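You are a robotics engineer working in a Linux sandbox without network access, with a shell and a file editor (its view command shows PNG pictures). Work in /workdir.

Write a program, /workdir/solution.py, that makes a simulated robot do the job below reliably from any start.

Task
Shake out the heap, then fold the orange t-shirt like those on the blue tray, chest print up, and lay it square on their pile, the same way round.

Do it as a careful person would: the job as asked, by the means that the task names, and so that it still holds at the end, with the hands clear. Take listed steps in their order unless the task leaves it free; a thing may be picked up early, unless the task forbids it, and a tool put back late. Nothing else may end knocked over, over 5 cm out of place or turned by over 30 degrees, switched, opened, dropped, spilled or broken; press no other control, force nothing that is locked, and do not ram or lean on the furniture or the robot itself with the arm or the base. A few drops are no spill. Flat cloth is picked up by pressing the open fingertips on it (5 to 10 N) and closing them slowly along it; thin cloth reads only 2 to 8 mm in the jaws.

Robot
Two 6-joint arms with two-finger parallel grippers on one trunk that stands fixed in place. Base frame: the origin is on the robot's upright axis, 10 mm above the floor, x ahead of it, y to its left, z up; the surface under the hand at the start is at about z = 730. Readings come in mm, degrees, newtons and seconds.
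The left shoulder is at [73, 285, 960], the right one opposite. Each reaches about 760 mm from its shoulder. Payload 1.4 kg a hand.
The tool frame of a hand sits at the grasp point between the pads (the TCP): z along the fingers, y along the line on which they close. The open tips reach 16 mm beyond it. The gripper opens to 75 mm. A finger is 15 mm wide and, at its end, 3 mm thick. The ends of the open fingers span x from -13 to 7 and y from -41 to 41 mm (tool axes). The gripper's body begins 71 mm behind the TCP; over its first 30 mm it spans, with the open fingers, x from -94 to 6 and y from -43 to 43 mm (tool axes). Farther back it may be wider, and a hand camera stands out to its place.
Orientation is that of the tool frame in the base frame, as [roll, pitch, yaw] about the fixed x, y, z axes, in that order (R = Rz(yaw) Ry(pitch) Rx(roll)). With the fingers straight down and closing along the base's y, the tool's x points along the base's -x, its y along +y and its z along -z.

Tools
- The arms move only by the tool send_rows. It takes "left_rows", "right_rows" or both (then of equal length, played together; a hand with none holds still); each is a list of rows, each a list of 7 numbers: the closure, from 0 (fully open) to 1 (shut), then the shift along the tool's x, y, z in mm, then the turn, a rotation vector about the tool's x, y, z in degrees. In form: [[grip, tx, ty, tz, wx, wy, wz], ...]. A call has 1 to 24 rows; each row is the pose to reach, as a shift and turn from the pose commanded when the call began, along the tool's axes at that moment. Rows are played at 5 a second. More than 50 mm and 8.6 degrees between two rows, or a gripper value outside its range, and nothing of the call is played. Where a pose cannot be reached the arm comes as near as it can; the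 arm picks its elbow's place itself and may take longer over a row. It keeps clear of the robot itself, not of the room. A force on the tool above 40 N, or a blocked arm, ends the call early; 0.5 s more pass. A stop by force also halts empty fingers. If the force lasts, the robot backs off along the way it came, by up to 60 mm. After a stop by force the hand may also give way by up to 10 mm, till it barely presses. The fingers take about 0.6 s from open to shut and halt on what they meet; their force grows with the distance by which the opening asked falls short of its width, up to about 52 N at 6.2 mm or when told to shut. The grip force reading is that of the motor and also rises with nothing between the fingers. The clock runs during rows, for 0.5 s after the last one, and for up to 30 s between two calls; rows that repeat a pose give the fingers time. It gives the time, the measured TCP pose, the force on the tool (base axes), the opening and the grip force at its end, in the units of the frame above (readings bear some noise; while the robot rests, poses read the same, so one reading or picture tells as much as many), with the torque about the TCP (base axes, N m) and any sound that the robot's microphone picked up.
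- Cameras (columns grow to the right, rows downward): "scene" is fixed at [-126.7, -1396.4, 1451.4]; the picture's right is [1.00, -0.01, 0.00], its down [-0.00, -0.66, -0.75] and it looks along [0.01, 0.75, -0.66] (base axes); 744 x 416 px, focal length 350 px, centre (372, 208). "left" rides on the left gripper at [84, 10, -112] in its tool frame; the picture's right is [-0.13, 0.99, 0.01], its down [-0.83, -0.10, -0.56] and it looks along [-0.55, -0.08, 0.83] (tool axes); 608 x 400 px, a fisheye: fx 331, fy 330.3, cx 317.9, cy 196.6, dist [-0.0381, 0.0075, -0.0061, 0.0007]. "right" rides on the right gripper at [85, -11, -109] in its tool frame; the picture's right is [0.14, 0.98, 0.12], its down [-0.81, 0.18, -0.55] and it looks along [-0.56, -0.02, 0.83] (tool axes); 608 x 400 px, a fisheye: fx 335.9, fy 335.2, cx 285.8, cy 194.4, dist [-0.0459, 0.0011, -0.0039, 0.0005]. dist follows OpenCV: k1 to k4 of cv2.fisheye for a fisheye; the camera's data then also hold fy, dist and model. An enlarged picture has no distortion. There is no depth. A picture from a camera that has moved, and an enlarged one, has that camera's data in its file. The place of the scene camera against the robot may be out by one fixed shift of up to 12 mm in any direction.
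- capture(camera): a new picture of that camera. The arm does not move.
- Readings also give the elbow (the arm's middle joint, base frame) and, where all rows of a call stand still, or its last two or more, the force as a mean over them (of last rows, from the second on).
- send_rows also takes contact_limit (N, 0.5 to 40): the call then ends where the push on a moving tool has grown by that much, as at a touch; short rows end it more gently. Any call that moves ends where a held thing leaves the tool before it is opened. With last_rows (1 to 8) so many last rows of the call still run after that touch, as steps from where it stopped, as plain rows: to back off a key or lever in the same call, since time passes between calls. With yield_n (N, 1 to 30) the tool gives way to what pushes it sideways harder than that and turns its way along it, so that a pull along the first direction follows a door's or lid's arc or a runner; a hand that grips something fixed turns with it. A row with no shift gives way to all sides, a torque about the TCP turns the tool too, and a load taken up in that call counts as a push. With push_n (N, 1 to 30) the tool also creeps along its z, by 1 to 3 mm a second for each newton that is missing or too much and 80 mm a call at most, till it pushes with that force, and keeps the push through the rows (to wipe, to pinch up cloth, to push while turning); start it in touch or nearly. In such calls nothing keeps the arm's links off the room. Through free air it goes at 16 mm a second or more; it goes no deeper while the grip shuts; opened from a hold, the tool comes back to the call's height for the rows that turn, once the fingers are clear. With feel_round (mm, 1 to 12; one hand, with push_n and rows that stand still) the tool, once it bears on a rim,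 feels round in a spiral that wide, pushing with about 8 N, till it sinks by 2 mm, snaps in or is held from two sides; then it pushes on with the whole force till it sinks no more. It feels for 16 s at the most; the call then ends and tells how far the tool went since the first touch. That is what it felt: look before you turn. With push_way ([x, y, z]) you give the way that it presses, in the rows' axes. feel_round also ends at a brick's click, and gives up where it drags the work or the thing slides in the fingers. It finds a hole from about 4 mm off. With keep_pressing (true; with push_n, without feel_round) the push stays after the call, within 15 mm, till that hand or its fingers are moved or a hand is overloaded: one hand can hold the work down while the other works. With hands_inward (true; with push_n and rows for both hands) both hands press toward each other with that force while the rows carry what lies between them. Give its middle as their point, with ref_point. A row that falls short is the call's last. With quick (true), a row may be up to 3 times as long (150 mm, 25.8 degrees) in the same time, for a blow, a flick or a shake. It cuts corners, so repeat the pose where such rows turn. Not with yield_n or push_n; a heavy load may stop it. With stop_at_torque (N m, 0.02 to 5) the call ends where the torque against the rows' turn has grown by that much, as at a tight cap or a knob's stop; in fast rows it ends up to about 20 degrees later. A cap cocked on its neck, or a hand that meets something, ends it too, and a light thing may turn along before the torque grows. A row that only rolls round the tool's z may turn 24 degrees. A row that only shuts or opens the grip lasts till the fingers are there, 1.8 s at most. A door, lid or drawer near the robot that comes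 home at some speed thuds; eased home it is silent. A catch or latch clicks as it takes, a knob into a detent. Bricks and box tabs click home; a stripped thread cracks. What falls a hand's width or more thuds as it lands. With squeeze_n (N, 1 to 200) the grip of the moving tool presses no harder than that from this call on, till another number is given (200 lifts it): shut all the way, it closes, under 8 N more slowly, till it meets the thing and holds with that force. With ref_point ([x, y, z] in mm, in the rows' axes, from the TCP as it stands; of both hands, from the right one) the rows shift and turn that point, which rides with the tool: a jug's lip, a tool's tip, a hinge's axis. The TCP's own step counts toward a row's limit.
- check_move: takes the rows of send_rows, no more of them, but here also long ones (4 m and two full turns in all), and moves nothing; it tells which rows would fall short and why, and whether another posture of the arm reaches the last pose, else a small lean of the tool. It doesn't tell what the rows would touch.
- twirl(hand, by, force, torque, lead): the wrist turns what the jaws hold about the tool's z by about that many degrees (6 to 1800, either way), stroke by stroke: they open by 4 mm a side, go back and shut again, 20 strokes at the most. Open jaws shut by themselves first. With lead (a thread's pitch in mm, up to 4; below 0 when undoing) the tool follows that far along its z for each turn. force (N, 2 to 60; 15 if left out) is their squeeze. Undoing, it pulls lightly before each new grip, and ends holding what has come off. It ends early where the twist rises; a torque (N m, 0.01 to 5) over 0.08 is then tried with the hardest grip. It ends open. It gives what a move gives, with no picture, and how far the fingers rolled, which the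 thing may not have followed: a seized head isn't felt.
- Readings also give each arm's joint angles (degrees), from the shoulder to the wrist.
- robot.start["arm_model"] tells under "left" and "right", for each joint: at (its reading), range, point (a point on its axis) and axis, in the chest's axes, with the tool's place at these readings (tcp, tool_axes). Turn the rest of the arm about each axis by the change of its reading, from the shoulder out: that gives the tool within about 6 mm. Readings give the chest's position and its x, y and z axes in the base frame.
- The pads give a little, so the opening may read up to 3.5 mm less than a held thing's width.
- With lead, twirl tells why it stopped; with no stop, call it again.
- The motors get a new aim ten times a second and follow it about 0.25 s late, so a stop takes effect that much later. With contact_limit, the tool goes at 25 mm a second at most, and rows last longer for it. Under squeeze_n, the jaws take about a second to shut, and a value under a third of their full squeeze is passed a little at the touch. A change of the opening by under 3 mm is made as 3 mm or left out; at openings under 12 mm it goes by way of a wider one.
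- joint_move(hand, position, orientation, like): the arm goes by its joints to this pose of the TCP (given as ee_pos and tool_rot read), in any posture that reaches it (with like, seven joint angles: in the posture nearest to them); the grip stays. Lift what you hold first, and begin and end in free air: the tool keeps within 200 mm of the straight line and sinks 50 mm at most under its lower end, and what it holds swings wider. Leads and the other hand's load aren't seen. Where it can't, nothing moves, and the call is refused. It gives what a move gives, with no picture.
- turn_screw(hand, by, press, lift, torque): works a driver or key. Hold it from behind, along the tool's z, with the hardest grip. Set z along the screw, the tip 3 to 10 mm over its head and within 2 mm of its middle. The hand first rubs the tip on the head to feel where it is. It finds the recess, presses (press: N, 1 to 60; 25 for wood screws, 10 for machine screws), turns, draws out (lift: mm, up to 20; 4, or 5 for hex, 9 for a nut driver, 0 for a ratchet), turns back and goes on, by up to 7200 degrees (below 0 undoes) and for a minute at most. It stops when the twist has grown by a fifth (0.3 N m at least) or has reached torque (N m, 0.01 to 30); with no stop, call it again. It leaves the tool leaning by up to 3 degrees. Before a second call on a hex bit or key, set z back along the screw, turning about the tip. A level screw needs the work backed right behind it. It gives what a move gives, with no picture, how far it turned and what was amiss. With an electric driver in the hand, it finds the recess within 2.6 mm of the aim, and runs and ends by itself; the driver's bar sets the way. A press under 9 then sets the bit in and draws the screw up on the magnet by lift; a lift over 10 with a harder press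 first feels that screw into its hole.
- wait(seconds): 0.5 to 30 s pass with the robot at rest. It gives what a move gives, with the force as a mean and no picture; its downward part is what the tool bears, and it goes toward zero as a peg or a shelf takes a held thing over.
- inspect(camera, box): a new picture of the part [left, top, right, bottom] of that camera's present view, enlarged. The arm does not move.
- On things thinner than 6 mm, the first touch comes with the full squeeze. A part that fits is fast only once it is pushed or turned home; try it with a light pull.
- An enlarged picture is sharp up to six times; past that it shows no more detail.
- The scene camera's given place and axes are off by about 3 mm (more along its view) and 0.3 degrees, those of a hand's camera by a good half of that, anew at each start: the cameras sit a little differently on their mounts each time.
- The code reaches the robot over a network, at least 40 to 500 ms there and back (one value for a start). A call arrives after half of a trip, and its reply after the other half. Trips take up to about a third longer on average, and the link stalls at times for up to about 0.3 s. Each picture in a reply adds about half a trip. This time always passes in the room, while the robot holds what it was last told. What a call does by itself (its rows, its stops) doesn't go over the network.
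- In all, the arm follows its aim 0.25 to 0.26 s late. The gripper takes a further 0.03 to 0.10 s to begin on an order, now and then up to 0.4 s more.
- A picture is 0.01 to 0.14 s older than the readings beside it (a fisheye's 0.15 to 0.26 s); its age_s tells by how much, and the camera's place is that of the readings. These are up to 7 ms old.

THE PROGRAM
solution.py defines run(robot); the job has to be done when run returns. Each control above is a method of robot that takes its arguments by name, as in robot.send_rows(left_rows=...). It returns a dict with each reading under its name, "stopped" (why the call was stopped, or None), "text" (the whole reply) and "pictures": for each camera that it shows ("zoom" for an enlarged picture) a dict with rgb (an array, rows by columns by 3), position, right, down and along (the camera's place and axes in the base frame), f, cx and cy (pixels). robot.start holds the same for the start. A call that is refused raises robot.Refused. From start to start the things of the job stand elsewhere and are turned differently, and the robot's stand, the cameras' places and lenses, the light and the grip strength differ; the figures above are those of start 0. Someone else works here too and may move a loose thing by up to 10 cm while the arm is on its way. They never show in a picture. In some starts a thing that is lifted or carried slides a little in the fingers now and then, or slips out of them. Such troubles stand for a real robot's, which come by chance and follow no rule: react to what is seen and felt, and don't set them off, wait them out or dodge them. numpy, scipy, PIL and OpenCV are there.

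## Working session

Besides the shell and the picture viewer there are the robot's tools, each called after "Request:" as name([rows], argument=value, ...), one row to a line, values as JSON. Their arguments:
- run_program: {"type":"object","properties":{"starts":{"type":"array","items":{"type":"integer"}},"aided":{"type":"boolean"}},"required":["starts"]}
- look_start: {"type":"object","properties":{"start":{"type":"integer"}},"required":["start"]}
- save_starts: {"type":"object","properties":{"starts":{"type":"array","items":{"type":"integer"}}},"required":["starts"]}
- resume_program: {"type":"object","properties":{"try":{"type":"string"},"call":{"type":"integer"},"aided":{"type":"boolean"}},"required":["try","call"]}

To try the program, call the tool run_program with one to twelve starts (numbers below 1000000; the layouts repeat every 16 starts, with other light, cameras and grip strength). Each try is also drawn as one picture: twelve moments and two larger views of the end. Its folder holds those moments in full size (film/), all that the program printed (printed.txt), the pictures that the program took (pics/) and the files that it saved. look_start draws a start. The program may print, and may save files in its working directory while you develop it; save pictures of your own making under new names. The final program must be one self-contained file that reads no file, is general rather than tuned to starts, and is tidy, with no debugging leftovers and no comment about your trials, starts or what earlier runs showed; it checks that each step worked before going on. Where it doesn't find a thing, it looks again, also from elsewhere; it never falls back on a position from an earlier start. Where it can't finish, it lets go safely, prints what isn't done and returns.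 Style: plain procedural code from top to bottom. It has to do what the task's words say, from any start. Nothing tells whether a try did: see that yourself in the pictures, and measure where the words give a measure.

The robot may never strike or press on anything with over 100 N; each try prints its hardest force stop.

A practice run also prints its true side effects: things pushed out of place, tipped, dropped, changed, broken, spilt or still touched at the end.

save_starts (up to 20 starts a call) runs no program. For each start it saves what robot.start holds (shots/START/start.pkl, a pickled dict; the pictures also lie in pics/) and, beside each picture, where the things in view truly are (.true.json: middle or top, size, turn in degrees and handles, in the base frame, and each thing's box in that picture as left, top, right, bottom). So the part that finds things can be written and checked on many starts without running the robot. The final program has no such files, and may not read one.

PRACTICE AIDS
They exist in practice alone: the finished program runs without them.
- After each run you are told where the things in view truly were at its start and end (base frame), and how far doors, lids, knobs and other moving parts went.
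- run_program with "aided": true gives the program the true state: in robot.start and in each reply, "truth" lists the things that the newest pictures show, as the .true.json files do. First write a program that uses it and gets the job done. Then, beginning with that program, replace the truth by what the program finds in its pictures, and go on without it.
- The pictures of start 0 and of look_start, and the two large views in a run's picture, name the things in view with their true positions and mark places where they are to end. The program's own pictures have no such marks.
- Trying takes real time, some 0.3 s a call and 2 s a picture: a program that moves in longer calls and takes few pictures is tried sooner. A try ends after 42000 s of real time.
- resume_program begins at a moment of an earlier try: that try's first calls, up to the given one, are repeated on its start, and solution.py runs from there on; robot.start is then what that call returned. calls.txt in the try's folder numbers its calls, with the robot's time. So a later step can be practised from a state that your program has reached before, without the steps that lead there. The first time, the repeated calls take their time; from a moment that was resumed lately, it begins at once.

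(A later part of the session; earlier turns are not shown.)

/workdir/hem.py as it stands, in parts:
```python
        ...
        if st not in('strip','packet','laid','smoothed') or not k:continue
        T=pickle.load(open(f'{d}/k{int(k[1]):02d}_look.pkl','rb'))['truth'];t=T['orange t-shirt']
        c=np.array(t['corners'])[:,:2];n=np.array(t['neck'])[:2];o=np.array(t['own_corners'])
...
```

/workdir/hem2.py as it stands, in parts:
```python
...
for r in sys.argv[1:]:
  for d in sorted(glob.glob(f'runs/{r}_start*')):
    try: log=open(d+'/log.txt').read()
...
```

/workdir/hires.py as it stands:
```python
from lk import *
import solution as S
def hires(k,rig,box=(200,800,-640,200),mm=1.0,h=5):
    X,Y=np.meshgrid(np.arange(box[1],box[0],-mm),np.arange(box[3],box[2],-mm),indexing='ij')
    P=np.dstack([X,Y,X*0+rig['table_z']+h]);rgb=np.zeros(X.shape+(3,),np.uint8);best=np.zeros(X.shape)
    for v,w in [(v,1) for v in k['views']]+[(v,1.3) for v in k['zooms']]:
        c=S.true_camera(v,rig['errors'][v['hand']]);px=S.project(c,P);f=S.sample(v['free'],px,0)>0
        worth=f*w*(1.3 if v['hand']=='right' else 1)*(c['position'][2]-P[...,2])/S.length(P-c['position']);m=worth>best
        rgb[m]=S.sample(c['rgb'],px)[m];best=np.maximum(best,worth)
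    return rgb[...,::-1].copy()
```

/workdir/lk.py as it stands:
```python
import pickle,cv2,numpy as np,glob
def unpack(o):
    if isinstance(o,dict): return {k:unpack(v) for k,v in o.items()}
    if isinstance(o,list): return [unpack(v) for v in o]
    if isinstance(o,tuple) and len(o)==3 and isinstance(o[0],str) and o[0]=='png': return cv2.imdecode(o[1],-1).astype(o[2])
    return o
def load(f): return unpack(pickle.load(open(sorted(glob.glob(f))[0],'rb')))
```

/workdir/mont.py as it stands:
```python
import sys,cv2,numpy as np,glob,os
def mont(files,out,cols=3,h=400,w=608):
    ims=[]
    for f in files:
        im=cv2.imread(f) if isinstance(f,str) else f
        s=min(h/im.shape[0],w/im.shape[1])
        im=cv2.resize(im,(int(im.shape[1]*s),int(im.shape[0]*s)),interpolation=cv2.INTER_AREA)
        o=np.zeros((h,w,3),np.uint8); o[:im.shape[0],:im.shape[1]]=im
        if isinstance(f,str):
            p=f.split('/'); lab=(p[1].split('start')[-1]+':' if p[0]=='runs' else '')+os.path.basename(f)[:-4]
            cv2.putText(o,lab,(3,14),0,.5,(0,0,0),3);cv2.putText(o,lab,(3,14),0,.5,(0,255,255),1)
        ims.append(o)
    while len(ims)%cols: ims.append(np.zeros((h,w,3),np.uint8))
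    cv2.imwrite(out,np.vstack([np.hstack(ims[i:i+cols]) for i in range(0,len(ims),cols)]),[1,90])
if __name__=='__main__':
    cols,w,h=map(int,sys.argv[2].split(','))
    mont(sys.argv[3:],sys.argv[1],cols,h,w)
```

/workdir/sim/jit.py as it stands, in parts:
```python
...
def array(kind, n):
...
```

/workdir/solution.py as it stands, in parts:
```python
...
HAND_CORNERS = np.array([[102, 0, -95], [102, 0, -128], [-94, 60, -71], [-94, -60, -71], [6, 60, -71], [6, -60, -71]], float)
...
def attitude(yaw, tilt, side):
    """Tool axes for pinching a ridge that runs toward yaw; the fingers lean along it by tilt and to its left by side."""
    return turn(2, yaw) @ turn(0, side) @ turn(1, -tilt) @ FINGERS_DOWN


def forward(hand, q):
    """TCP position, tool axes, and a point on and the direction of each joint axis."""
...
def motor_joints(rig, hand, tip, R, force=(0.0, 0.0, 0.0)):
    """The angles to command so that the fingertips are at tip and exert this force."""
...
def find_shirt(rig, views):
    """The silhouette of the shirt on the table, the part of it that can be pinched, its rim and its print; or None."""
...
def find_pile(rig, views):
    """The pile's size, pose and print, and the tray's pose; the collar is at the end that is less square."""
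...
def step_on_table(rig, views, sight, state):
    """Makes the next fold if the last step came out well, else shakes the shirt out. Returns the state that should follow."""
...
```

View /workdir/v/m.jpg

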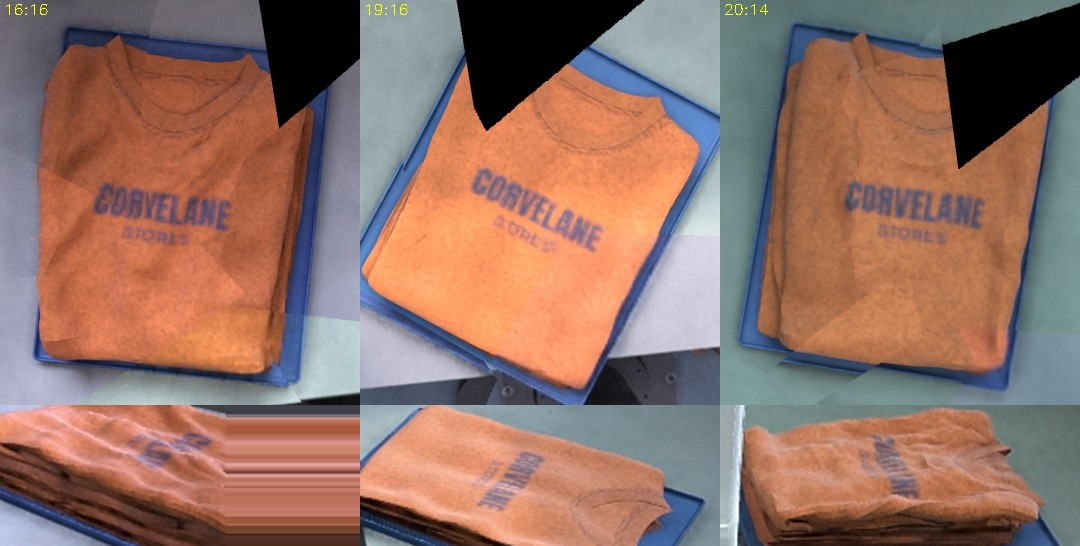

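```bash
cd /workdir; cat > trn.py <<'E'
"""trn.py RUN starts: tray (true, error of estimate), pile in the tray's frame, shirt's corners in the top pile shirt's frame"""
import sys,re,glob,pickle,numpy as np
np.set_printoptions(precision=0,suppress=True,linewidth=200)
for n in sys.argv[2].split(','):
    d=f'runs/{sys.argv[1]}_start{n}';log=open(d+'/log.txt').read();m=re.search(r'STATE (?:packet|laid).*?LOOK (\d+)',log,re.S)
    if not m:continue
    last=None
    for f in sorted(glob.glob(d+'/k*_look.pkl')):
        i=int(f.split('/k')[1][:2])
        if i<int(m[1]):continue
        k=pickle.load(open(f,'rb'));T=k['truth'];t=T['orange t-shirt'];tr=T.get('shirt tray')
        P=sorted((v for q,v in T.items() if q.startswith('folded')),key=lambda v:-v['top_z'])
        a=np.radians(k['tray'][2]);R=np.array([[-np.sin(a),np.cos(a)],[np.cos(a),np.sin(a)]])
        g=lambda p,o:' '.join('%d,%d'%tuple(x) for x in np.atleast_2d((np.array(p)[...,:2]-o[:2])@R))
        op=re.search(rf'LOOK {i}\n(?:(?!LOOK).)*?PLAN (\w+)',log,re.S)
        c=sorted(t['corners'],key=lambda p:tuple(((np.array(p[:2])-t['centre'][:2])@R<0)[::-1]))
        on=t['centre'][1]>100
        if on and last and 'push' in last and len(sys.argv)<4:continue
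        print(f'{n}:{i}',k['tray'][:3],'true',tr and np.r_[tr['centre'][:2],tr['yaw']+90 if 'yaw' in tr else 0],'pile',g([p['centre'] for p in P],k['tray']),('| '+g(c,P[0]['centre'])+' neck '+g(t['neck'],P[0]['centre'])+' hem '+g(t['own_corners'][:2],P[0]['centre'])+' th %d'%(t['top_z']-P[0]['top_z']))*on,op and op[1][:6])
        last=op and op[1]
E
python -c "
import pickle;k=pickle.load(open('/workdir/runs/030_start16/k15_look.pkl','rb'));print({n:list(v) for n,v in k['truth'].items()})"; python trn.py 030 16,18,19,20,23,25,28,29
```

```text
{'orange t-shirt': ['name', 'centre', 'corners', 'top_z', 'own_corners', 'lies_open', 'neck'], 'folded orange t-shirt': ['name', 'centre', 'corners', 'top_z'], 'folded orange t-shirt2': ['name', 'centre', 'corners', 'top_z'], 'shirt tray': ['name', 'centre', 'size', 'yaw', 'tilt', 'foot_top_z']}
16:13 [496. 425.  -6.] true [495. 426.  -5.] pile 5,-1 0,-6  push_t
16:14 [460. 303.  -6.] true [457. 279.  -6.] pile -19,0 -25,-6  lay_on
16:15 [458. 275.  -6.] true [457. 279.  -6.] pile 8,-1 2,-6 | 124,153 -132,154 104,-182 -129,-162 neck 1,164 hem 120,135 -36,131 th 43 smooth
16:16 [458. 275.  -6.] true [457. 279.  -6.] pile 9,-1 2,-6 | 130,151 -126,144 117,-181 -121,-172 neck 7,161 hem 127,135 -36,128 th 35 None
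16:17 [458. 274.  -6.] true [457. 279.  -6.] pile 10,-1 2,-6 | 131,151 -125,144 116,-182 -121,-171 neck 7,161 hem 127,134 -35,128 th 35 push_t
18:16 [452. 369. -11.] true [453. 373. -11.] pile 8,0 2,-5  push_t
18:17 [447. 274.   1.] true [448. 279.   1.] pile 10,0 4,-4  lay_on
18:18 [448. 275.   2.] true [448. 279.   1.] pile 9,0 3,-5 | 107,158 -154,152 105,-170 -147,-162 neck -24,162 hem 78,154 -74,138 th 42 None
18:19 [448. 274.   2.] true [448. 279.   1.] pile 10,0 4,-5 | 107,158 -154,152 105,-170 -147,-162 neck -24,162 hem 78,154 -74,138 th 42 push_t
19:11 [482. 379.  11.] true [479. 379.  11.] pile 4,-2 -1,-7  push_t
19:12 [410. 253. -13.] true [461. 244. -13.] pile 8,51 1,46  push_t
19:13 [439. 150. -27.] true [437. 151. -28.] pile 5,-2 0,-7  lay_on
19:14 [436. 147. -28.] true [437. 151. -28.] pile 9,-1 3,-6  shake_
19:15 [439. 149. -27.] true [437. 151. -28.] pile 6,-2 0,-7  smooth
19:16 [439. 149. -27.] true [437. 151. -28.] pile 0,-3 0,-8  None
19:17 [438. 150. -27.] true [437. 151. -28.] pile 0,-2 0,-6  push_t
19:18 [465. 269.   8.] true [455. 342.   8.] pile 71,0 70,-5  push_t
19:19 [460. 394.  10.] true [459. 394.  11.] pile -2,0 -2,-5  push_t
19:20 [470. 369.  15.] true [469. 370.  15.] pile -1,0 -1,-5  None
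20:11 [519. 350.   8.] true [520. 352.   8.] pile 5,0 0,-5  push_t
20:12 [508. 244.  -9.] true [509. 248.  -9.] pile 8,0 2,-5  lay_on
20:13 [508. 245.  -9.] true [509. 248.  -9.] pile 7,0 1,-5 | 124,154 -146,157 101,-174 -128,-167 neck -9,170 hem 81,135 -73,150 th 39 smooth
20:14 [509. 244. -10.] true [509. 248.  -9.] pile 8,-1 2,-6 | 123,148 -142,157 101,-172 -148,-156 neck -5,166 hem 86,131 -72,149 th 35 None
20:15 [508. 244. -10.] true [509. 248.  -9.] pile 8,0 2,-5 | 123,148 -142,157 101,-172 -148,-156 neck -5,166 hem 86,131 -72,149 th 35 push_t
23:16 [563. 294.  -9.] true [562. 297.  -9.] pile 7,-1 0,-7  push_t
23:17 [545. 202. -18.] true [544. 207. -18.] pile 8,-3 2,-8  lay_on
23:18 [544. 201. -18.] true [544. 207. -18.] pile 10,-2 3,-7 | 140,138 -146,145 112,-176 -131,-160 neck -13,160 hem 143,121 -80,129 th 46 None
23:19 [543. 200. -18.] true [544. 207. -18.] pile 11,-1 4,-7 | 141,137 -146,146 111,-177 -132,-159 neck -13,160 hem 144,120 -80,129 th 46 push_t
25:15 [524. 394.   0.] true [522. 398.   0.] pile 8,-1 2,-7  push_t
25:16 [469. 268. -18.] true [471. 272. -18.] pile 9,0 3,-6  push_t
25:17 [464. 229. -11.] true [466. 234. -10.] pile 11,0 4,-6  lay_on
25:18 [462. 229. -11.] true [466. 234. -10.] pile 11,0 5,-4 | 145,124 -139,144 101,-183 -139,-164 neck -7,157 hem 124,125 -31,107 th 34 smooth
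25:19 [464. 229. -11.] true [466. 234. -10.] pile 11,0 4,-6 | 159,116 -141,141 107,-181 -144,-166 neck -8,152 hem 127,123 -33,107 th 28 None
25:20 [464. 229. -11.] true [466. 234. -10.] pile 11,0 4,-6 | 159,116 -141,141 107,-181 -144,-166 neck -8,152 hem 127,123 -33,107 th 28 push_t
28:16 [529. 361. -14.] true [531. 360. -15.] pile 4,2 -1,-3  push_t
28:17 [508. 255.  -7.] true [509. 256.  -7.] pile 7,0 1,-5  lay_on
28:18 [508. 255.  -7.] true [509. 256.  -7.] pile 7,0 1,-5 | 119,156 -113,164 100,-184 -125,-155 neck -1,172 hem 85,123 -49,124 th 47 None
28:19 [507. 255.  -7.] true [509. 256.  -7.] pile 7,1 1,-4 | 119,156 -113,164 100,-184 -125,-155 neck -1,172 hem 85,123 -49,124 th 47 push_t
29:15 [501. 389.   8.] true [500. 390.   8.] pile 5,0 0,-5  push_t
29:16 [451. 276. -15.] true [452. 280. -15.] pile 10,-1 4,-7  push_t
29:17 [448. 240.  -8.] true [448. 245.  -8.] pile 11,-1 5,-7  lay_on
29:18 [444. 242.  -8.] true [448. 245.  -8.] pile 9,2 3,-3 | 128,153 -136,148 115,-190 -127,-175 neck -3,157 hem 120,108 -62,96 th 47 smooth
29:19 [446. 242.  -8.] true [448. 245.  -8.] pile 9,0 3,-5 | 132,148 -130,146 115,-192 -133,-181 neck 1,155 hem 124,105 -62,94 th 29 None
29:20 [444. 242.  -8.] true [448. 245.  -8.] pile 9,2 3,-3 | 130,150 -132,145 117,-190 -132,-183 neck 0,155 hem 123,106 -63,94 th 29 push_t
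```

```bash
cd /workdir; export OMP_NUM_THREADS=1; python hem2.py 030 | sed -E 's/ grips .* corners/ c/; s/\] [-0-9. ]+\|.*$/]/; s/\. / /g; s/\.\]/]/g; s/030_start//' | paste - - | tr -s ' \t' ' '; for op in fold_in_half lay_on_pile fold_near_side pull_nearer; do echo $op; for f in runs/030*/log.txt; do grep -A4 "PLAN $op" $f | grep " n13 " | grep -oE "g[0-9.]+/[0-9]+" | awk -F'[g/]' '$2<20{printf "%s/%s ",$2,$3}END{if(NR)printf "| "}'; done; echo; done; BOX="(200,640,-450,30)" H=20 python vw.py 030 16,18,19,20,23,25,28,29,31 3 1.1 16:13 18:16 19:11 20:11 23:16 25:15 28:16 29:15 31:17
```

```text
16 h85 L 669 want 340 neck0 13 hem0 [679 670] grip 639 | release 222 neck-rel -58 hem-rel [-69 -55] fold-neck 317 across: neck 11>1 hem [ 27 -41] [ 38 -27] c [-115 129 -126 124] [-124 126 -98 156]
18 h83 L 662 want 338 neck0 8 hem0 [673 656] grip 632 | release 232 neck-rel -58 hem-rel [-72 -65] fold-neck 312 across: neck 12>13 hem [ 32 -44] [ 49 -29] c [-106 119 -130 122] [-106 138 -108 143]
19 h86 L 662 want 345 neck0 14 hem0 [670 653] grip 632 | release 220 neck-rel -62 hem-rel [-62 -62] fold-neck 313 across: neck 6>16 hem [ 34 -37] [ 54 -24] c [-110 125 -121 124] [ -91 137 -105 154]
20 h81 L 662 want 342 neck0 10 hem0 [671 663] grip 632 | release 257 neck-rel -74 hem-rel [-78 -69] fold-neck 315 across: neck 9>1 hem [ 52 -23] [ 52 -24] c [-115 113 -122 123] [-121 107 -92 161]
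23 h82 L 664 want 338 neck0 13 hem0 [672 654] grip 634 | release 306 neck-rel -38 hem-rel [-41 -40] fold-neck 315 across: neck 7>13 hem [ 51 -24] [75 -6] c [-125 110 -130 117] [-123 136 -130 125]
25 h81 L 660 want 339 neck0 8 hem0 [670 642] grip 630 | release 254 neck-rel -60 hem-rel [-44 -37] fold-neck 314 across: neck 14>5 hem [ 38 -31] [ 59 -19] c [-125 88 -124 118] [-127 111 -106 145]
28 h81 L 674 want 340 neck0 8 hem0 [659 665] grip 644 | release 272 neck-rel -37 hem-rel [-30 -27] fold-neck 321 across: neck 8>17 hem [ 41 -40] [ 61 -40] c [-100 118 -129 120] [-100 138 -98 158]
29 h81 L 660 want 343 neck0 13 hem0 [623 657] grip 630 | release 263 neck-rel -77 hem-rel [ -2 -49] fold-neck 329 across: neck 9>4 hem [ 58 -56] [129 -48] c [-123 126 -137 113] [-128 124 -117 146]
31 h82 L 661 want 340 neck0 12 hem0 [670 649] grip 631 | release 243 neck-rel -57 hem-rel [-63 -48] fold-neck 306 across: neck 16>2 hem [ 53 -30] [ 68 -17] c [-113 93 -112 123] [-122 120 -107 145]
fold_in_half
3.6/52 4.8/40 | 5.0/42 4.0/55 | 3.9/54 4.7/39 | 3.6/54 5.0/55 | 3.8/36 5.0/36 | 3.7/45 5.5/41 | 2.6/55 3.1/56 | 3.0/44 4.2/45 | 4.0/36 4.0/37 | 
lay_on_pile
5.8/41 6.7/45 | 7.2/44 3.1/54 | 6.4/40 7.0/33 | 8.0/41 7.6/39 | 
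fold_near_side
2.8/52 2.5/52 | 3.4/54 3.0/54 | 3.5/54 2.9/54 | 4.2/55 2.5/55 | | 3.4/35 2.1/35 | 3.5/44 3.0/44 | 3.1/56 3.1/56 | 3.4/51 3.4/51 | 4.3/37 3.2/39 | 
pull_nearer
3.9/52 5.9/44 | 5.4/48 4.8/54 | 5.0/52 5.5/51 | 4.8/47 5.0/50 | 4.0/35 4.5/37 | 3.7/55 6.2/41 | 3.9/42 5.2/53 | 3.4/51 4.6/47 | 6.1/36 5.8/36 | 
```

View /workdir/v/m.jpg

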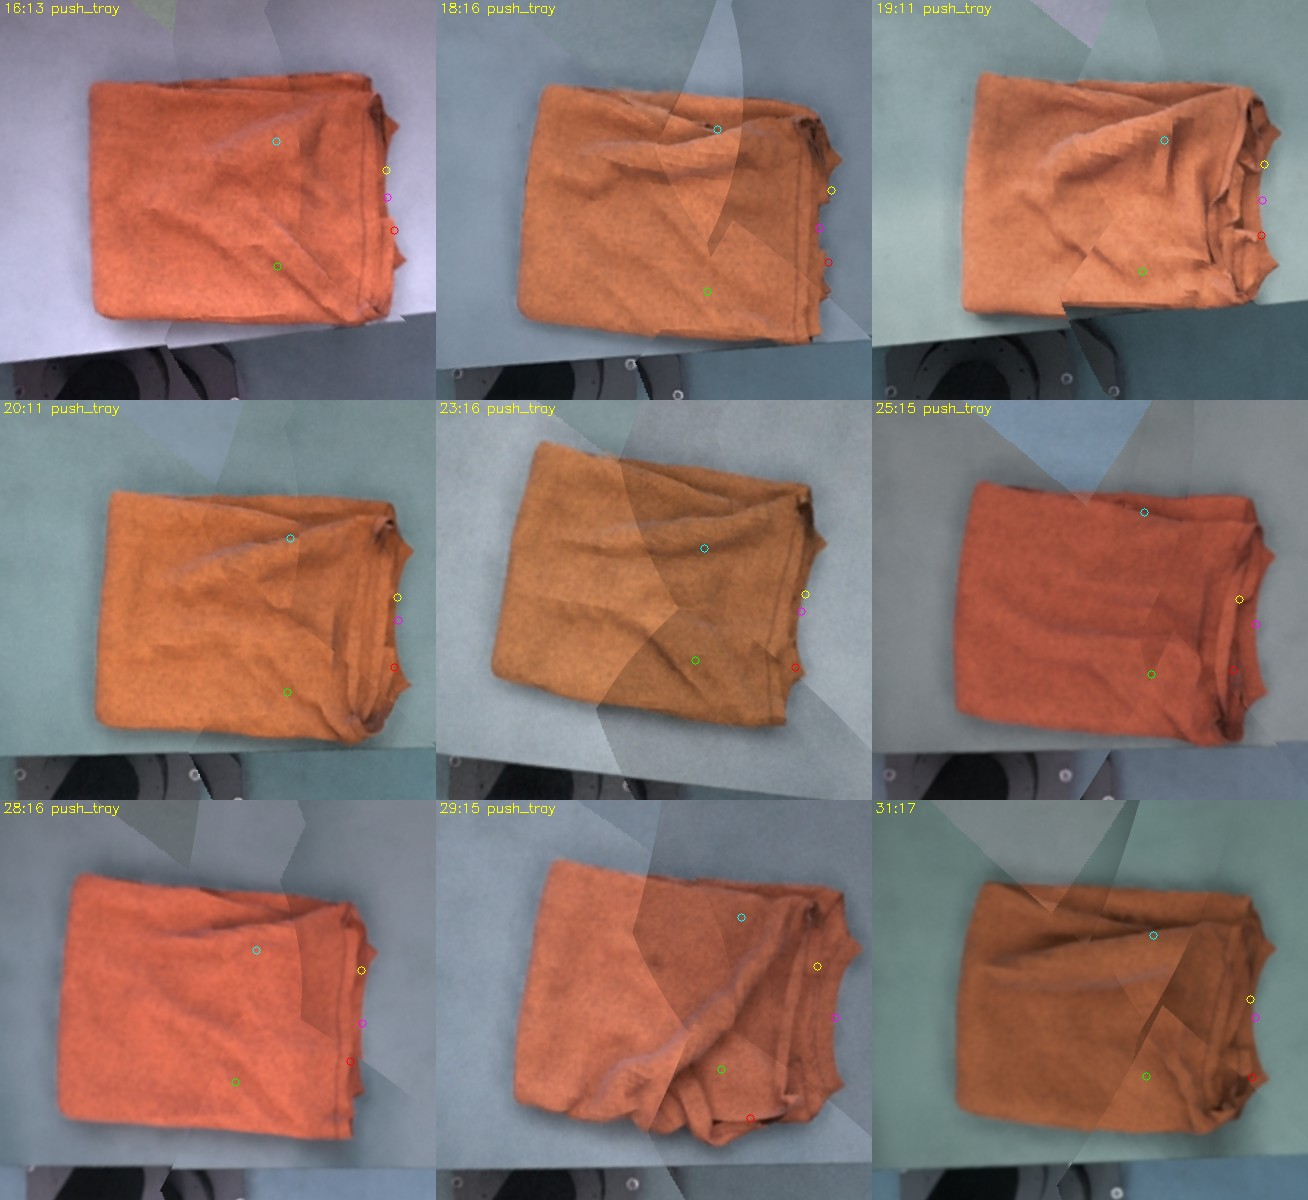

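```bash
cd /workdir; export OMP_NUM_THREADS=1; grep -A7 -E "PLAN lay_on_pile" runs/030_start19/log.txt | cut -c1-200; grep -A7 "LOOK 14" runs/030_start19/log.txt | cut -c1-250; grep -A6 "PLAN fold_near" runs/030_start21/log.txt | head -7 | cut -c1-420; BOX="(100,700,-560,400)" H=20 python vw.py 030 19 3 2 19:13 19:14 19:15
```

```text
PLAN lay_on_pile 31 -1.0 25 58 [ 357.5 -107.1  731.9  493.6 -109.7  731.9] [ 10.   43.9 -12.1 -11.4   7.1 -11.2] [299.8 325.1 791.9 220.  176.3 791.9] [ -90.7   25.2   19.9 -164.7   -2.6    9.5]
[369.3 +4.6 w3/4104] send_rows n9 Q  l: [352.4 -69.5 916.1] F[-1.5  3.5  0.4] g58.4/0.1 r: [496.2 -96.6 916.6] F[7.4 2.6 1.8] g57.9/0.1
[373.1 +3.8 w145/4250] send_rows n13 Q  l: [359.8 -98.6 749.3] F[-0.2  0.3  8.9] g7.2/44.0 r: [ 503.2 -102.3  759.2] F[ 5.2  4.5 11.1] g3.1/54.1
[378.5 +5.4 w272/4521] send_rows n24 Q  l: [332.5 295.8 803.7] F[-0.7 -1.1  0.6] g5.6/50.1 r: [276.8 146.5 795.7] F[ 0.1 -0.2  0.6] g2.9/54.0
[379.9 +1.4 w69/4590] send_rows n24 Q  l: [325.9 300.7 798.7] F[-1.1 -0.4  0.7] g35.6/0.0 r: [267.8 146.4 785.5] F[-0.3 -2.2  0.1] g35.9/0.1
    TEXT right hand out of reach, approached as far as the arm can: row 3 (row 3: the arm would meet the robot's body; short by 15.0 mm and 14.0 degrees)
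[380.7 +0.8 w28/4618] send_rows n4 Q  l: [326.7 301.3 799.4] F[ 0.9  0.1 -0.1] g35.6/0.0 r: [270.9 143.1 786.4] F[ 0.1  1.  -0.9] g35.9/0.2
    TEXT right hand out of reach, approached as far as the arm can: row 1 (row 1: joint 6 at its end (1 is at the shoulder); short by 8.0 mm and 11.0 degrees)
LOOK 14
TRAY [435.5 146.7 -28.    1. ] calls 270
PLAN shake_with_one_hand 36 5.0 9 9 [ 570.  -262.   729.9] [-5.6 11.   0. ] [ 631.8 -121.5  754.9] [-2.5 22.5 32.3]
[395.5 +3.9 w112/5121] send_rows n9 Q  l: [ 347.6  340.1 1029.3] F[0.9 0.1 0.6] g0.0/37.8 r: [ 507.7 -335.7  746.7] F[0.6 0.3 0.6] g49.9/0.2
[396.6 +1.1 w18/5139] send_rows n13 Q stopped in row 3 (right hand): the force on the tool passed its limit at 47 N (the readings are from after the stop); the commanded pose is now the measured one r: [ 492.1 -335.4  752.8] F[ 0.4 -0.3 -0.6] g49.9/0
    TEXT stops so far: 1, the hardest at 47 N | stopped in row 3 (right hand): the force on the tool passed its limit at 47 N (the readings are from after the stop); the commanded pose is now the measured one
TROUBLE a move ended early (stopped in row 3 (right hand): the force on the tool passed its limit at 47 N (the readings are from after the stop); the commanded pose is now the measured one)
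[399.3 +2.7 w1/5141] send_rows n2   l: [ 348.2  339.6 1029.3] F[-0.1  0.5  0.5] g34.0/0.0 r: [ 505.2 -338.3  748.4] F[-0.3 -0.2  0.4] g34.0/0.1
PLAN fold_near_side 20 4.0 4 74 [ 383.3   62.   731.5  211.7 -412.8  731.5] [ -97.     0.     0.  -114.4   43.1   -0.4] [ 570.9   43.9  748.5  630.1 -464.4  754.5] [-97.    0.   20.8 -97.5   4.   20.6]
[240.7 +6.0 w4/2643] send_rows n16 Q  l: [383.3  45.3 920.8] F[-1.6  1.7  0.3] g43.5/0.1 r: [ 241.1 -434.7  918. ] F[1.7 0.3 0.6] g44.5/0.0
[242.1 +1.4 w1/2645] send_rows n13 Q  l: [377.9  47.6 771.5] F[-2.1  2.7  0.8] g43.5/0.2 r: [ 216.8 -412.   776.5] F[-1.   0.3 -0.9] g44.5/0.0
    TEXT right hand out of reach, approached as far as the arm can: row 3 (row 3: the arm would meet the robot's body; short by 12.0 mm and 4.0 degrees)
[247.1 +5.0 w3/2648] send_rows n18 Q  l: [546.1  43.1 977.4] F[-3.5  2.8 -2.2] g36.0/0.0 r: [ 608.8 -476.4  938.9] F[ 3.5 -1.7 -0.5] g36.0/0.0
    TEXT right hand out of reach, approached as far as the arm can: row 18 (row 18: the arm can't take that pose from this posture; short by 32.0 mm and 0.0 degrees)
TROUBLE a move ended early (it fell short)
```

View /workdir/v/m.jpg

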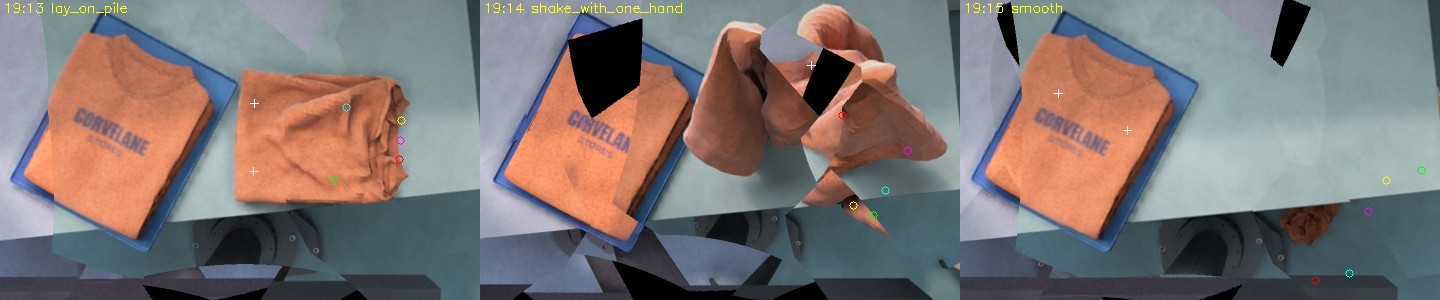

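```bash
cd /workdir; python - <<'E'
import re,glob,numpy as np
for r in('026','027','029','030'):
    a=[]
    for f in glob.glob(f'runs/{r}_*/log.txt'):
        for m in re.finditer(r'\[[\d.]+ \+([\d.]+) w(\d+)/(\d+)\] send_rows n24 Q  r:.*g([\d.]+)/([\d.]+)',open(f).read()):a.append([float(x) for x in m.groups()])
    if not a:continue
    a=np.array(a);q=a[:,1]/a[:,0]
    print(r,len(a),'s/s low',np.median(q[a[:,4]<25]).round() if (a[:,4]<25).any() else '-','high',np.median(q[a[:,4]>25]).round(),[int(np.median(q[a[:,2]//900==k])) for k in range(7) if (a[:,2]//900==k).any()])
E
grep -h "TEXT" runs/030*/log.txt runs/027*/log.txt runs/026*/log.txt | sed -E 's/[0-9.]+/N/g' | cut -c1-170 | sort | uniq -c | sort -rn | head; export OMP_NUM_THREADS=1; python vw.py 030 16,18,21,31,29 4 2.6 16:7 16:8 18:10 18:11 21:12 21:13 31:5 31:6 29:11 29:12 29:13 29:14; for a in 16:7 18:10 21:12 31:5 29:11; do grep -A7 "LOOK ${a#*:}$" runs/030_start${a%:*}/log.txt | grep -oE "g[0-9.]+/[0-9]+" | tr '\n' ' '; echo; done
```

```text
026 65 s/s low 15.0 high 15.0 [17, 15, 17, 22, 26, 23, 12]
027 61 s/s low 13.0 high 16.0 [17, 13, 15, 11, 10]
030 57 s/s low - high 29.0 [29, 28, 30, 28, 24, 27, 28]
     78     TEXT stops so far: N, the hardest at N N
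      6     TEXT stopped in row N (left hand): the held thing left the tool; the commanded pose is now the measured one
      4     TEXT right hand out of reach, approached as far as the arm can: row N (row N: the arm would meet the robot's body; short by N mm and N degrees)
      2     TEXT right hand out of reach, approached as far as the arm can: row N (row N: the arm can't take that pose from this posture; short by N mm and N degrees)
      1     TEXT the left forearm leant on something, up to N N | stops so far: N, the hardest at N N | stopped in row N (left hand): the force on the tool passed its limit at N 
      1     TEXT stops so far: N, the hardest at N N | stopped in row N (right hand): the force on the tool passed its limit at N N (the readings are from after the stop); the co
      1     TEXT right hand out of reach, approached as far as the arm can: row N (row N: joint N at its end (N is at the shoulder); short by N mm and N degrees)
g50.1/0 g50.4/0 g3.4/43 g3.1/52 g3.1/43 g3.1/52 
g49.8/0 g50.4/0 g3.4/55 g3.4/47 g3.2/55 g3.4/46 
g49.8/0 g49.9/0 g3.2/46 g3.4/55 g2.9/45 g3.4/54 g2.9/45 g3.4/55 
g50.0/0 g49.7/0 g2.9/37 g3.6/36 g2.5/36 g3.2/36 g2.5/36 g3.2/36 
g50.5/0 g49.8/0 g3.4/47 g3.0/41 g3.4/47 g3.0/40 g3.4/47 g3.0/41 
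```

View /workdir/v/m.jpg

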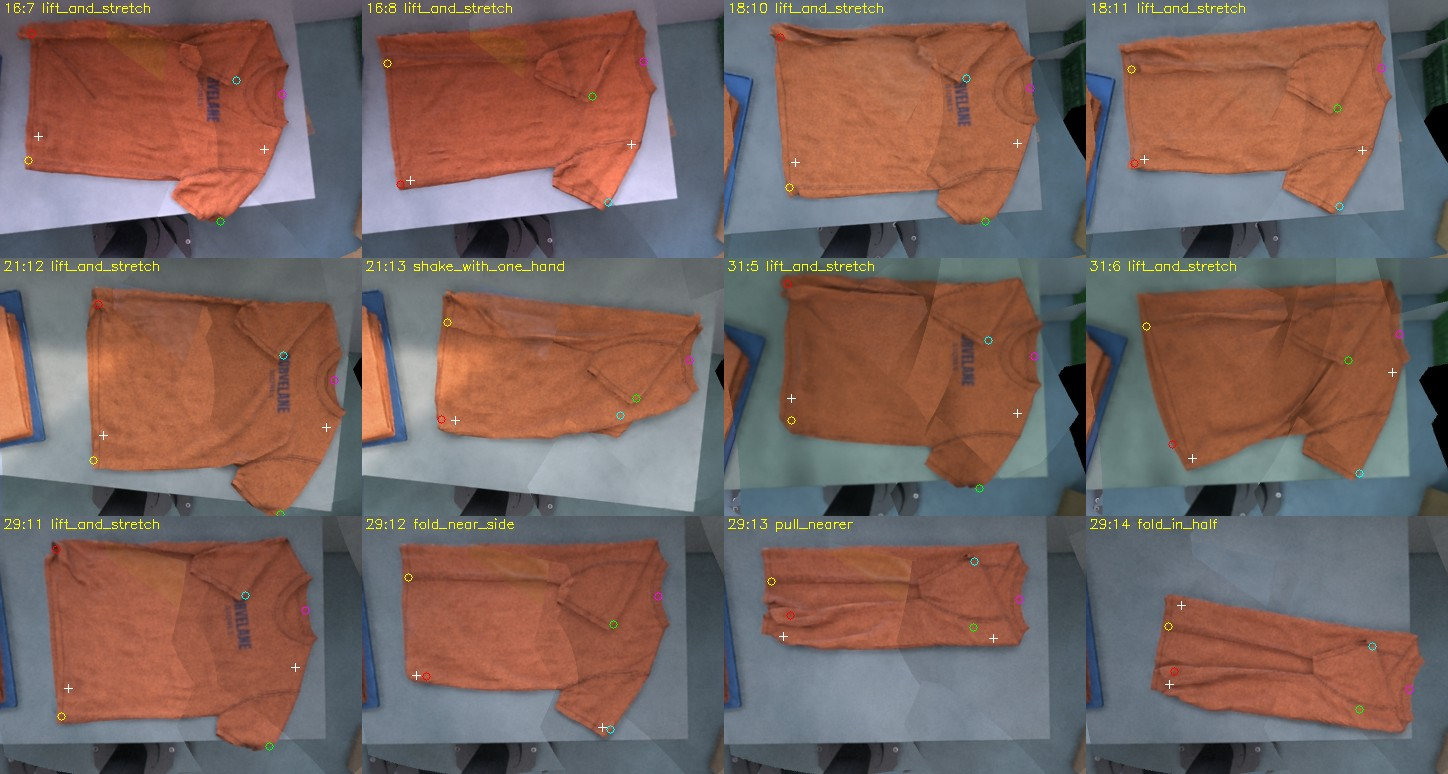

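```bash
cd /workdir; cat > lm.py <<'E'
"""lm.py RUNs: nearest true landmark (H hem, S sleeve, N neck; cm) of each pinch"""
import sys,re,glob,pickle,numpy as np
for r in sys.argv[1:]:
  for d in sorted(glob.glob(f'runs/{r}_start*')):
    try: log=open(d+'/log.txt').read()
    except: continue
    o=[]
    for s in log.split('STATE ')[1:]:
        k=re.search(r'LOOK (\d+)',s);m=re.search(r'PLAN (shake_with_one|lift_and)\w+[^\[]*\[([^\]]*)\]',s)
        if not k or not m:continue
        t=pickle.load(open(f'{d}/k{int(k[1]):02d}_look.pkl','rb'))['truth']['orange t-shirt'];L=np.array(t['own_corners']+[t['neck']])[:,:2]
        w=[]
        for p in np.array(m[2].split(),float).reshape(-1,3)[:,:2]:
            e=np.linalg.norm(L-p,axis=1);i=e.argsort();w.append('/'.join('HhSsN'[j]+'%d'%(e[j]/10) for j in i[:2] if j==i[0] or e[j]<80))
        f=re.search(r'FIT ([\d.]+) \[([^\]]*)\]',s)
        o.append(k[1]+s[0]+('(%s,%d,%s)'%(f[1],float(f[2].split()[2]),'+-'[float(f[2].split()[3])<0]) if f else '')+':'+','.join(w))
    print(d[5:].replace('_start',':'),' '.join(o))
E
python lm.py 030
```

```text
030:16 1h:S2/H7 2b:N3 3b:S13,H1 4s(4.5,304,-):H1 5b:H2,N7 6s(4.7,60,+):H3,s15 7s(7.1,85,+):h6,N15 8f(7.4,97,+):H2,S16 9s(7.2,92,+):h8,N15
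030:17 1h:H4/h5 2b:N2/S5 3b:N1,h9 4s(4.4,147,+):H9 5b:H2,S1 6s(4.6,50,+):H4,s15 7s(4.1,103,+):h7,N8 8s(5.1,107,+):H7,N13 9s(4.6,107,+):h5,N8 10s(5.7,106,+):H10 11b:H5,N6 12s(4.2,115,+):s2 13b:s4,h5 14s(6.1,316,-):h4 15b:S4 16b:H5
030:18 1h:S2 2b:S1,s0 3s(4.3,183,+):H3 4b:H5,N5 5s(4.9,288,-):S1/N6 6b:S2,H2 7s(3.2,294,-):H6 8b:H2,S2/N4 9s(5.5,38,+):H1,s16 10s(6.5,94,+):h6,N14 11f(6.9,90,+):H2,S12 12s(7.0,84,+):h7,N15
030:19 1h:H7 2b:N4/S4 3b:S5/N5,H4 4s(5.5,320,-):H4 5b:H3,S1 6s(4.9,44,+):H3,s14 7s(6.5,96,+):h7,N13 14l:H11
030:20 1h:h8 2b:h2/S6 3b:h1,N9 4s(6.2,117,+):H2,N6 5s(4.4,86,+):h3,S7 6s(6.5,81,+):H2,s11 7s(7.1,91,+):h9,N15
030:21 1h:H3/h6 2b:h1/S1 3b:h0/S3,s2 4s(5.8,30,+):h1,S16 5s(6.5,85,+):H3,s16 6s(7.5,87,+):h9,N15 9h:H5 10b:H3,S3 11s(4.9,39,+):H6,s16 12s(6.0,91,+):h6,N12 13f(5.0,91,+):H3 14b:H2,N2 15s(5.1,275,-):S5 16b:s3/H7 17b:h4 18b:h9,N4
030:22 1h:H6/h7 2b:H8,S4 3s(4.1,305,-):S5 4b:S2,s6/H7 5s(3.7,291,-):H5 6b:H8,S8 7s(4.6,113,+):s2/h4 8b:N4/S5 9b:h7 10b:H8,S1/N5 11s(3.9,254,-):s6 12b:h8 13b:s0 14b:s0,S2
030:23 1h:N2/S5 2b:H10 3b:H14,N14 4s(3.8,263,+):N13 5b:h3/H6 6b:S2 7b:S3,s2 8s(4.2,181,+):H3 9b:H1,N2 10s(5.9,115,+):h3,N7 11s(7.0,90,+):H3,s16 12s(7.4,88,+):h9,N15
030:25 1h:H5 2b:S1 3b:S1,s10 4s(3.7,91,-):H8 5b:N2 6b:N4,H2 7s(6.9,253,-):h2 8b:h2,s1 9s(5.7,41,+):h3,S16 10s(7.0,89,+):H3,s14 11s(7.2,88,+):h9,N15
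030:28 1h:S1 2b:S2,s2 3s(3.8,64,+):S2,h8 4s(4.5,119,+):s9,H11 5s(4.5,296,-):h12 6b:h12,s1 7s(3.5,220,-):S14 8b:H14,S4/s5 9s(4.4,43,+):H12,s8 10s(5.4,67,+):h1,S16 11s(5.7,87,+):H3,s16 12s(6.9,91,+):h8,N14
030:29 1h:H2/h6 2b:h5,N3 3s(5.8,72,+):h1,s4 4s(4.0,280,-):N3 5b:N5,H3 6s(4.1,272,-):h1/H5 7b:h1,N4 8s(3.7,105,+):H6 9b:H2,S1 10s(5.8,36,+):H2,s15 11s(6.9,93,+):h7,N15
030:31 1h:S3/H6 2b:H5 3b:H6,S1 4s(3.4,55,+):H3,s16 5s(6.7,84,+):h5,N15 6f(5.5,110,+):H6,N10 7s(5.1,107,+):h6,N12 8s(5.4,105,+):H7,N11 9s(5.0,108,+):h7,N9 10s(5.1,109,+):H9 11b:H7,S2 12s(4.8,41,+):H3,s16 13s(5.7,97,+):h8,N14
```

```bash
cd /workdir; export OMP_NUM_THREADS=1; python vw.py 030 22,17 6 3.6 22:2 22:3 22:4 22:5 22:6 22:7 22:8 22:9 22:10 22:11 22:12 22:13 22:14 22:15 17:3 17:4 17:5 17:6 17:7 17:8 17:9 17:10 17:11 17:12 17:13 17:14 17:15 17:16 17:17
```

```text
(no output)
```

View /workdir/v/m.jpg

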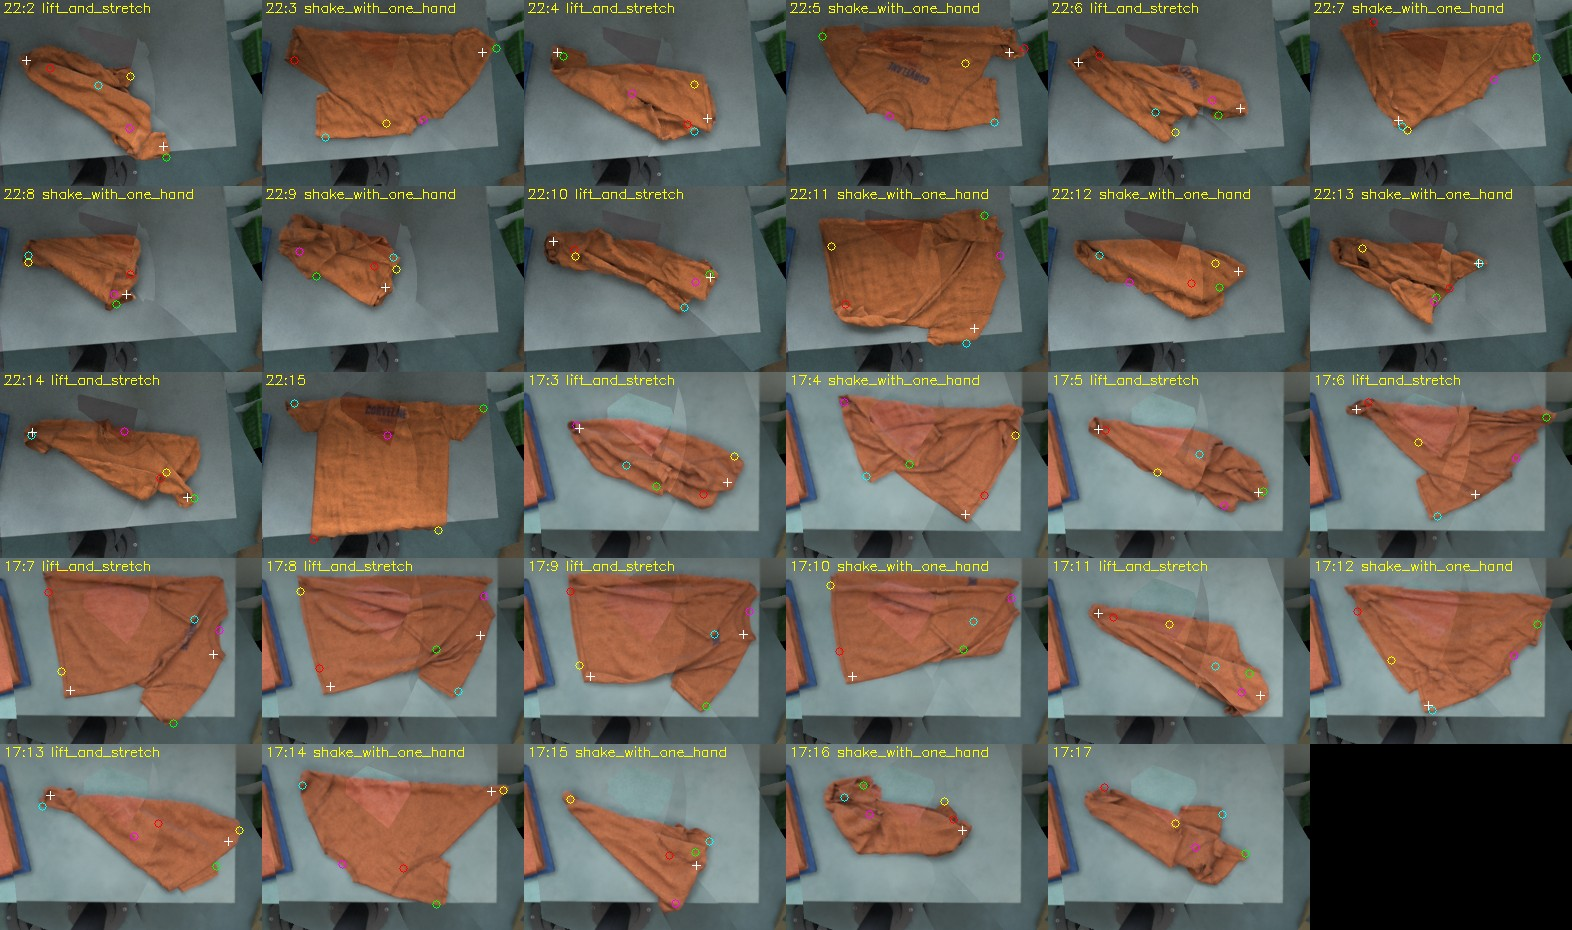

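```bash
cd /workdir; export OMP_NUM_THREADS=1; python fin.py 030 18:18,23:18,25:19,28:18,29:19 >/dev/null; grep -B5 "LOOK 14" runs/030_start19/log.txt | grep -oE "r: .*" | cut -c1-90; cat > t10.py <<'E'
import sys,re
from hires import *
import importlib.util
sp=importlib.util.spec_from_file_location('sol','/workdir/solution.py');M=importlib.util.module_from_spec(sp);sp.loader.exec_module(M)
M.note=lambda*a:0;M.set_down=lambda*a,**k:0;PL=[]
M.pinch=lambda rig,plan,**k:PL.append(plan)
def get(d,i):
    rig=load(f'runs/{d}/k00_rig.pkl');k=load(f'runs/{d}/k{i:02d}_look.pkl');rig['tray']=k['tray'];rig['pile']=M.find_pile(rig,k['views']);rig['size']=rig['pile']['length'],rig['pile']['width']-4
    return rig,k
if __name__=='__main__':
  for d,i,st,rows in (('030_start21',7,'folded',range(1,6)),('030_start19',13,'packet',range(21,31))):
    rig,k=get(d,i);M.step_on_table(rig,k['views'],M.find_shirt(rig,k['views']),st);p=PL[-1];print(rig['errors']['right'][:6],rig['errors']['right'][13:16])
    for r in rows:
        q=M.motor_joints(rig,'right',p['path'][r,1],M.attitude(*p['angles'][r,1]));P,R=M.forward('right',q)[:2];c=P+M.HAND_CORNERS@R.T
        print(r,q.round(),p['angles'][r,1].round(),P.round(),c[:,[0,2]].round().ravel())
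E
python t10.py
```

```text
r: [ 468.  -342.7 1010. ] F[ 0.   0.3 -1.2] g3.6/51.3
r: [ 470.5 -190.5 1025.1] F[ 0.5 -0.2 -0.6] g3.6/51.3
r: [ 457.2 -383.   982.3] F[1.3 0.  0.1] g3.6/51.2
r: [ 329.3 -351.  1017.6] F[ 1.7  0.1 -0.4] g3.6/51.5
[ 0.2 -0.   0.2  0.4 -0.9 -1.8] [ 3.   3.2 -0.3]
1 [-25.  -6. 139.  49. -28.  85.] [-108.   28.   -6.] [ 224. -419.  856.] [273. 893. 280. 922. 271. 957. 158. 967. 298. 911. 185. 921.]
2 [-22.   4. 147.  35. -30.  91.] [-111.   31.   -6.] [ 215. -412.  801.] [270. 830. 279. 859. 262. 904. 152. 914. 291. 853. 181. 864.]
3 [-12.  15. 151.  25. -39. 109.] [-115.   41.   -0.] [ 214. -409.  764.] [277. 769. 287. 794. 255. 880. 148. 878. 290. 815. 183. 813.]
4 [-11.  22. 151.  20. -41. 110.] [-114.   43.   -0.] [ 214. -408.  743.] [275. 744. 285. 768. 258. 860. 150. 859. 291. 792. 183. 791.]
5 [-17.   2. 150.  31. -34.  97.] [-111.   35.    0.] [ 227. -412.  801.] [280. 821. 287. 849. 266. 914. 155. 911. 299. 857. 188. 855.]Traceback (most recent call last):
  File "/workdir/t10.py", line 12, in <module>
    rig,k=get(d,i);M.step_on_table(rig,k['views'],M.find_shirt(rig,k['views']),st);p=PL[-1];print(rig['errors']['right'][:6],rig['errors']['right'][13:16])
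                   ~~~~~~~~~~~~~~~^^^^^^^^^^^^^^^^^^^^^^^^^^^^^^^^^^^^^^^^^^^^^^^^
  File "/workdir/solution.py", line 1369, in step_on_table
    if state == "packet" and is_neat(measure(sight["shirt"], rig["way"]), (wanted - 5, width)):
                                                             ~~~^^^^^^^
KeyError: 'way'
```

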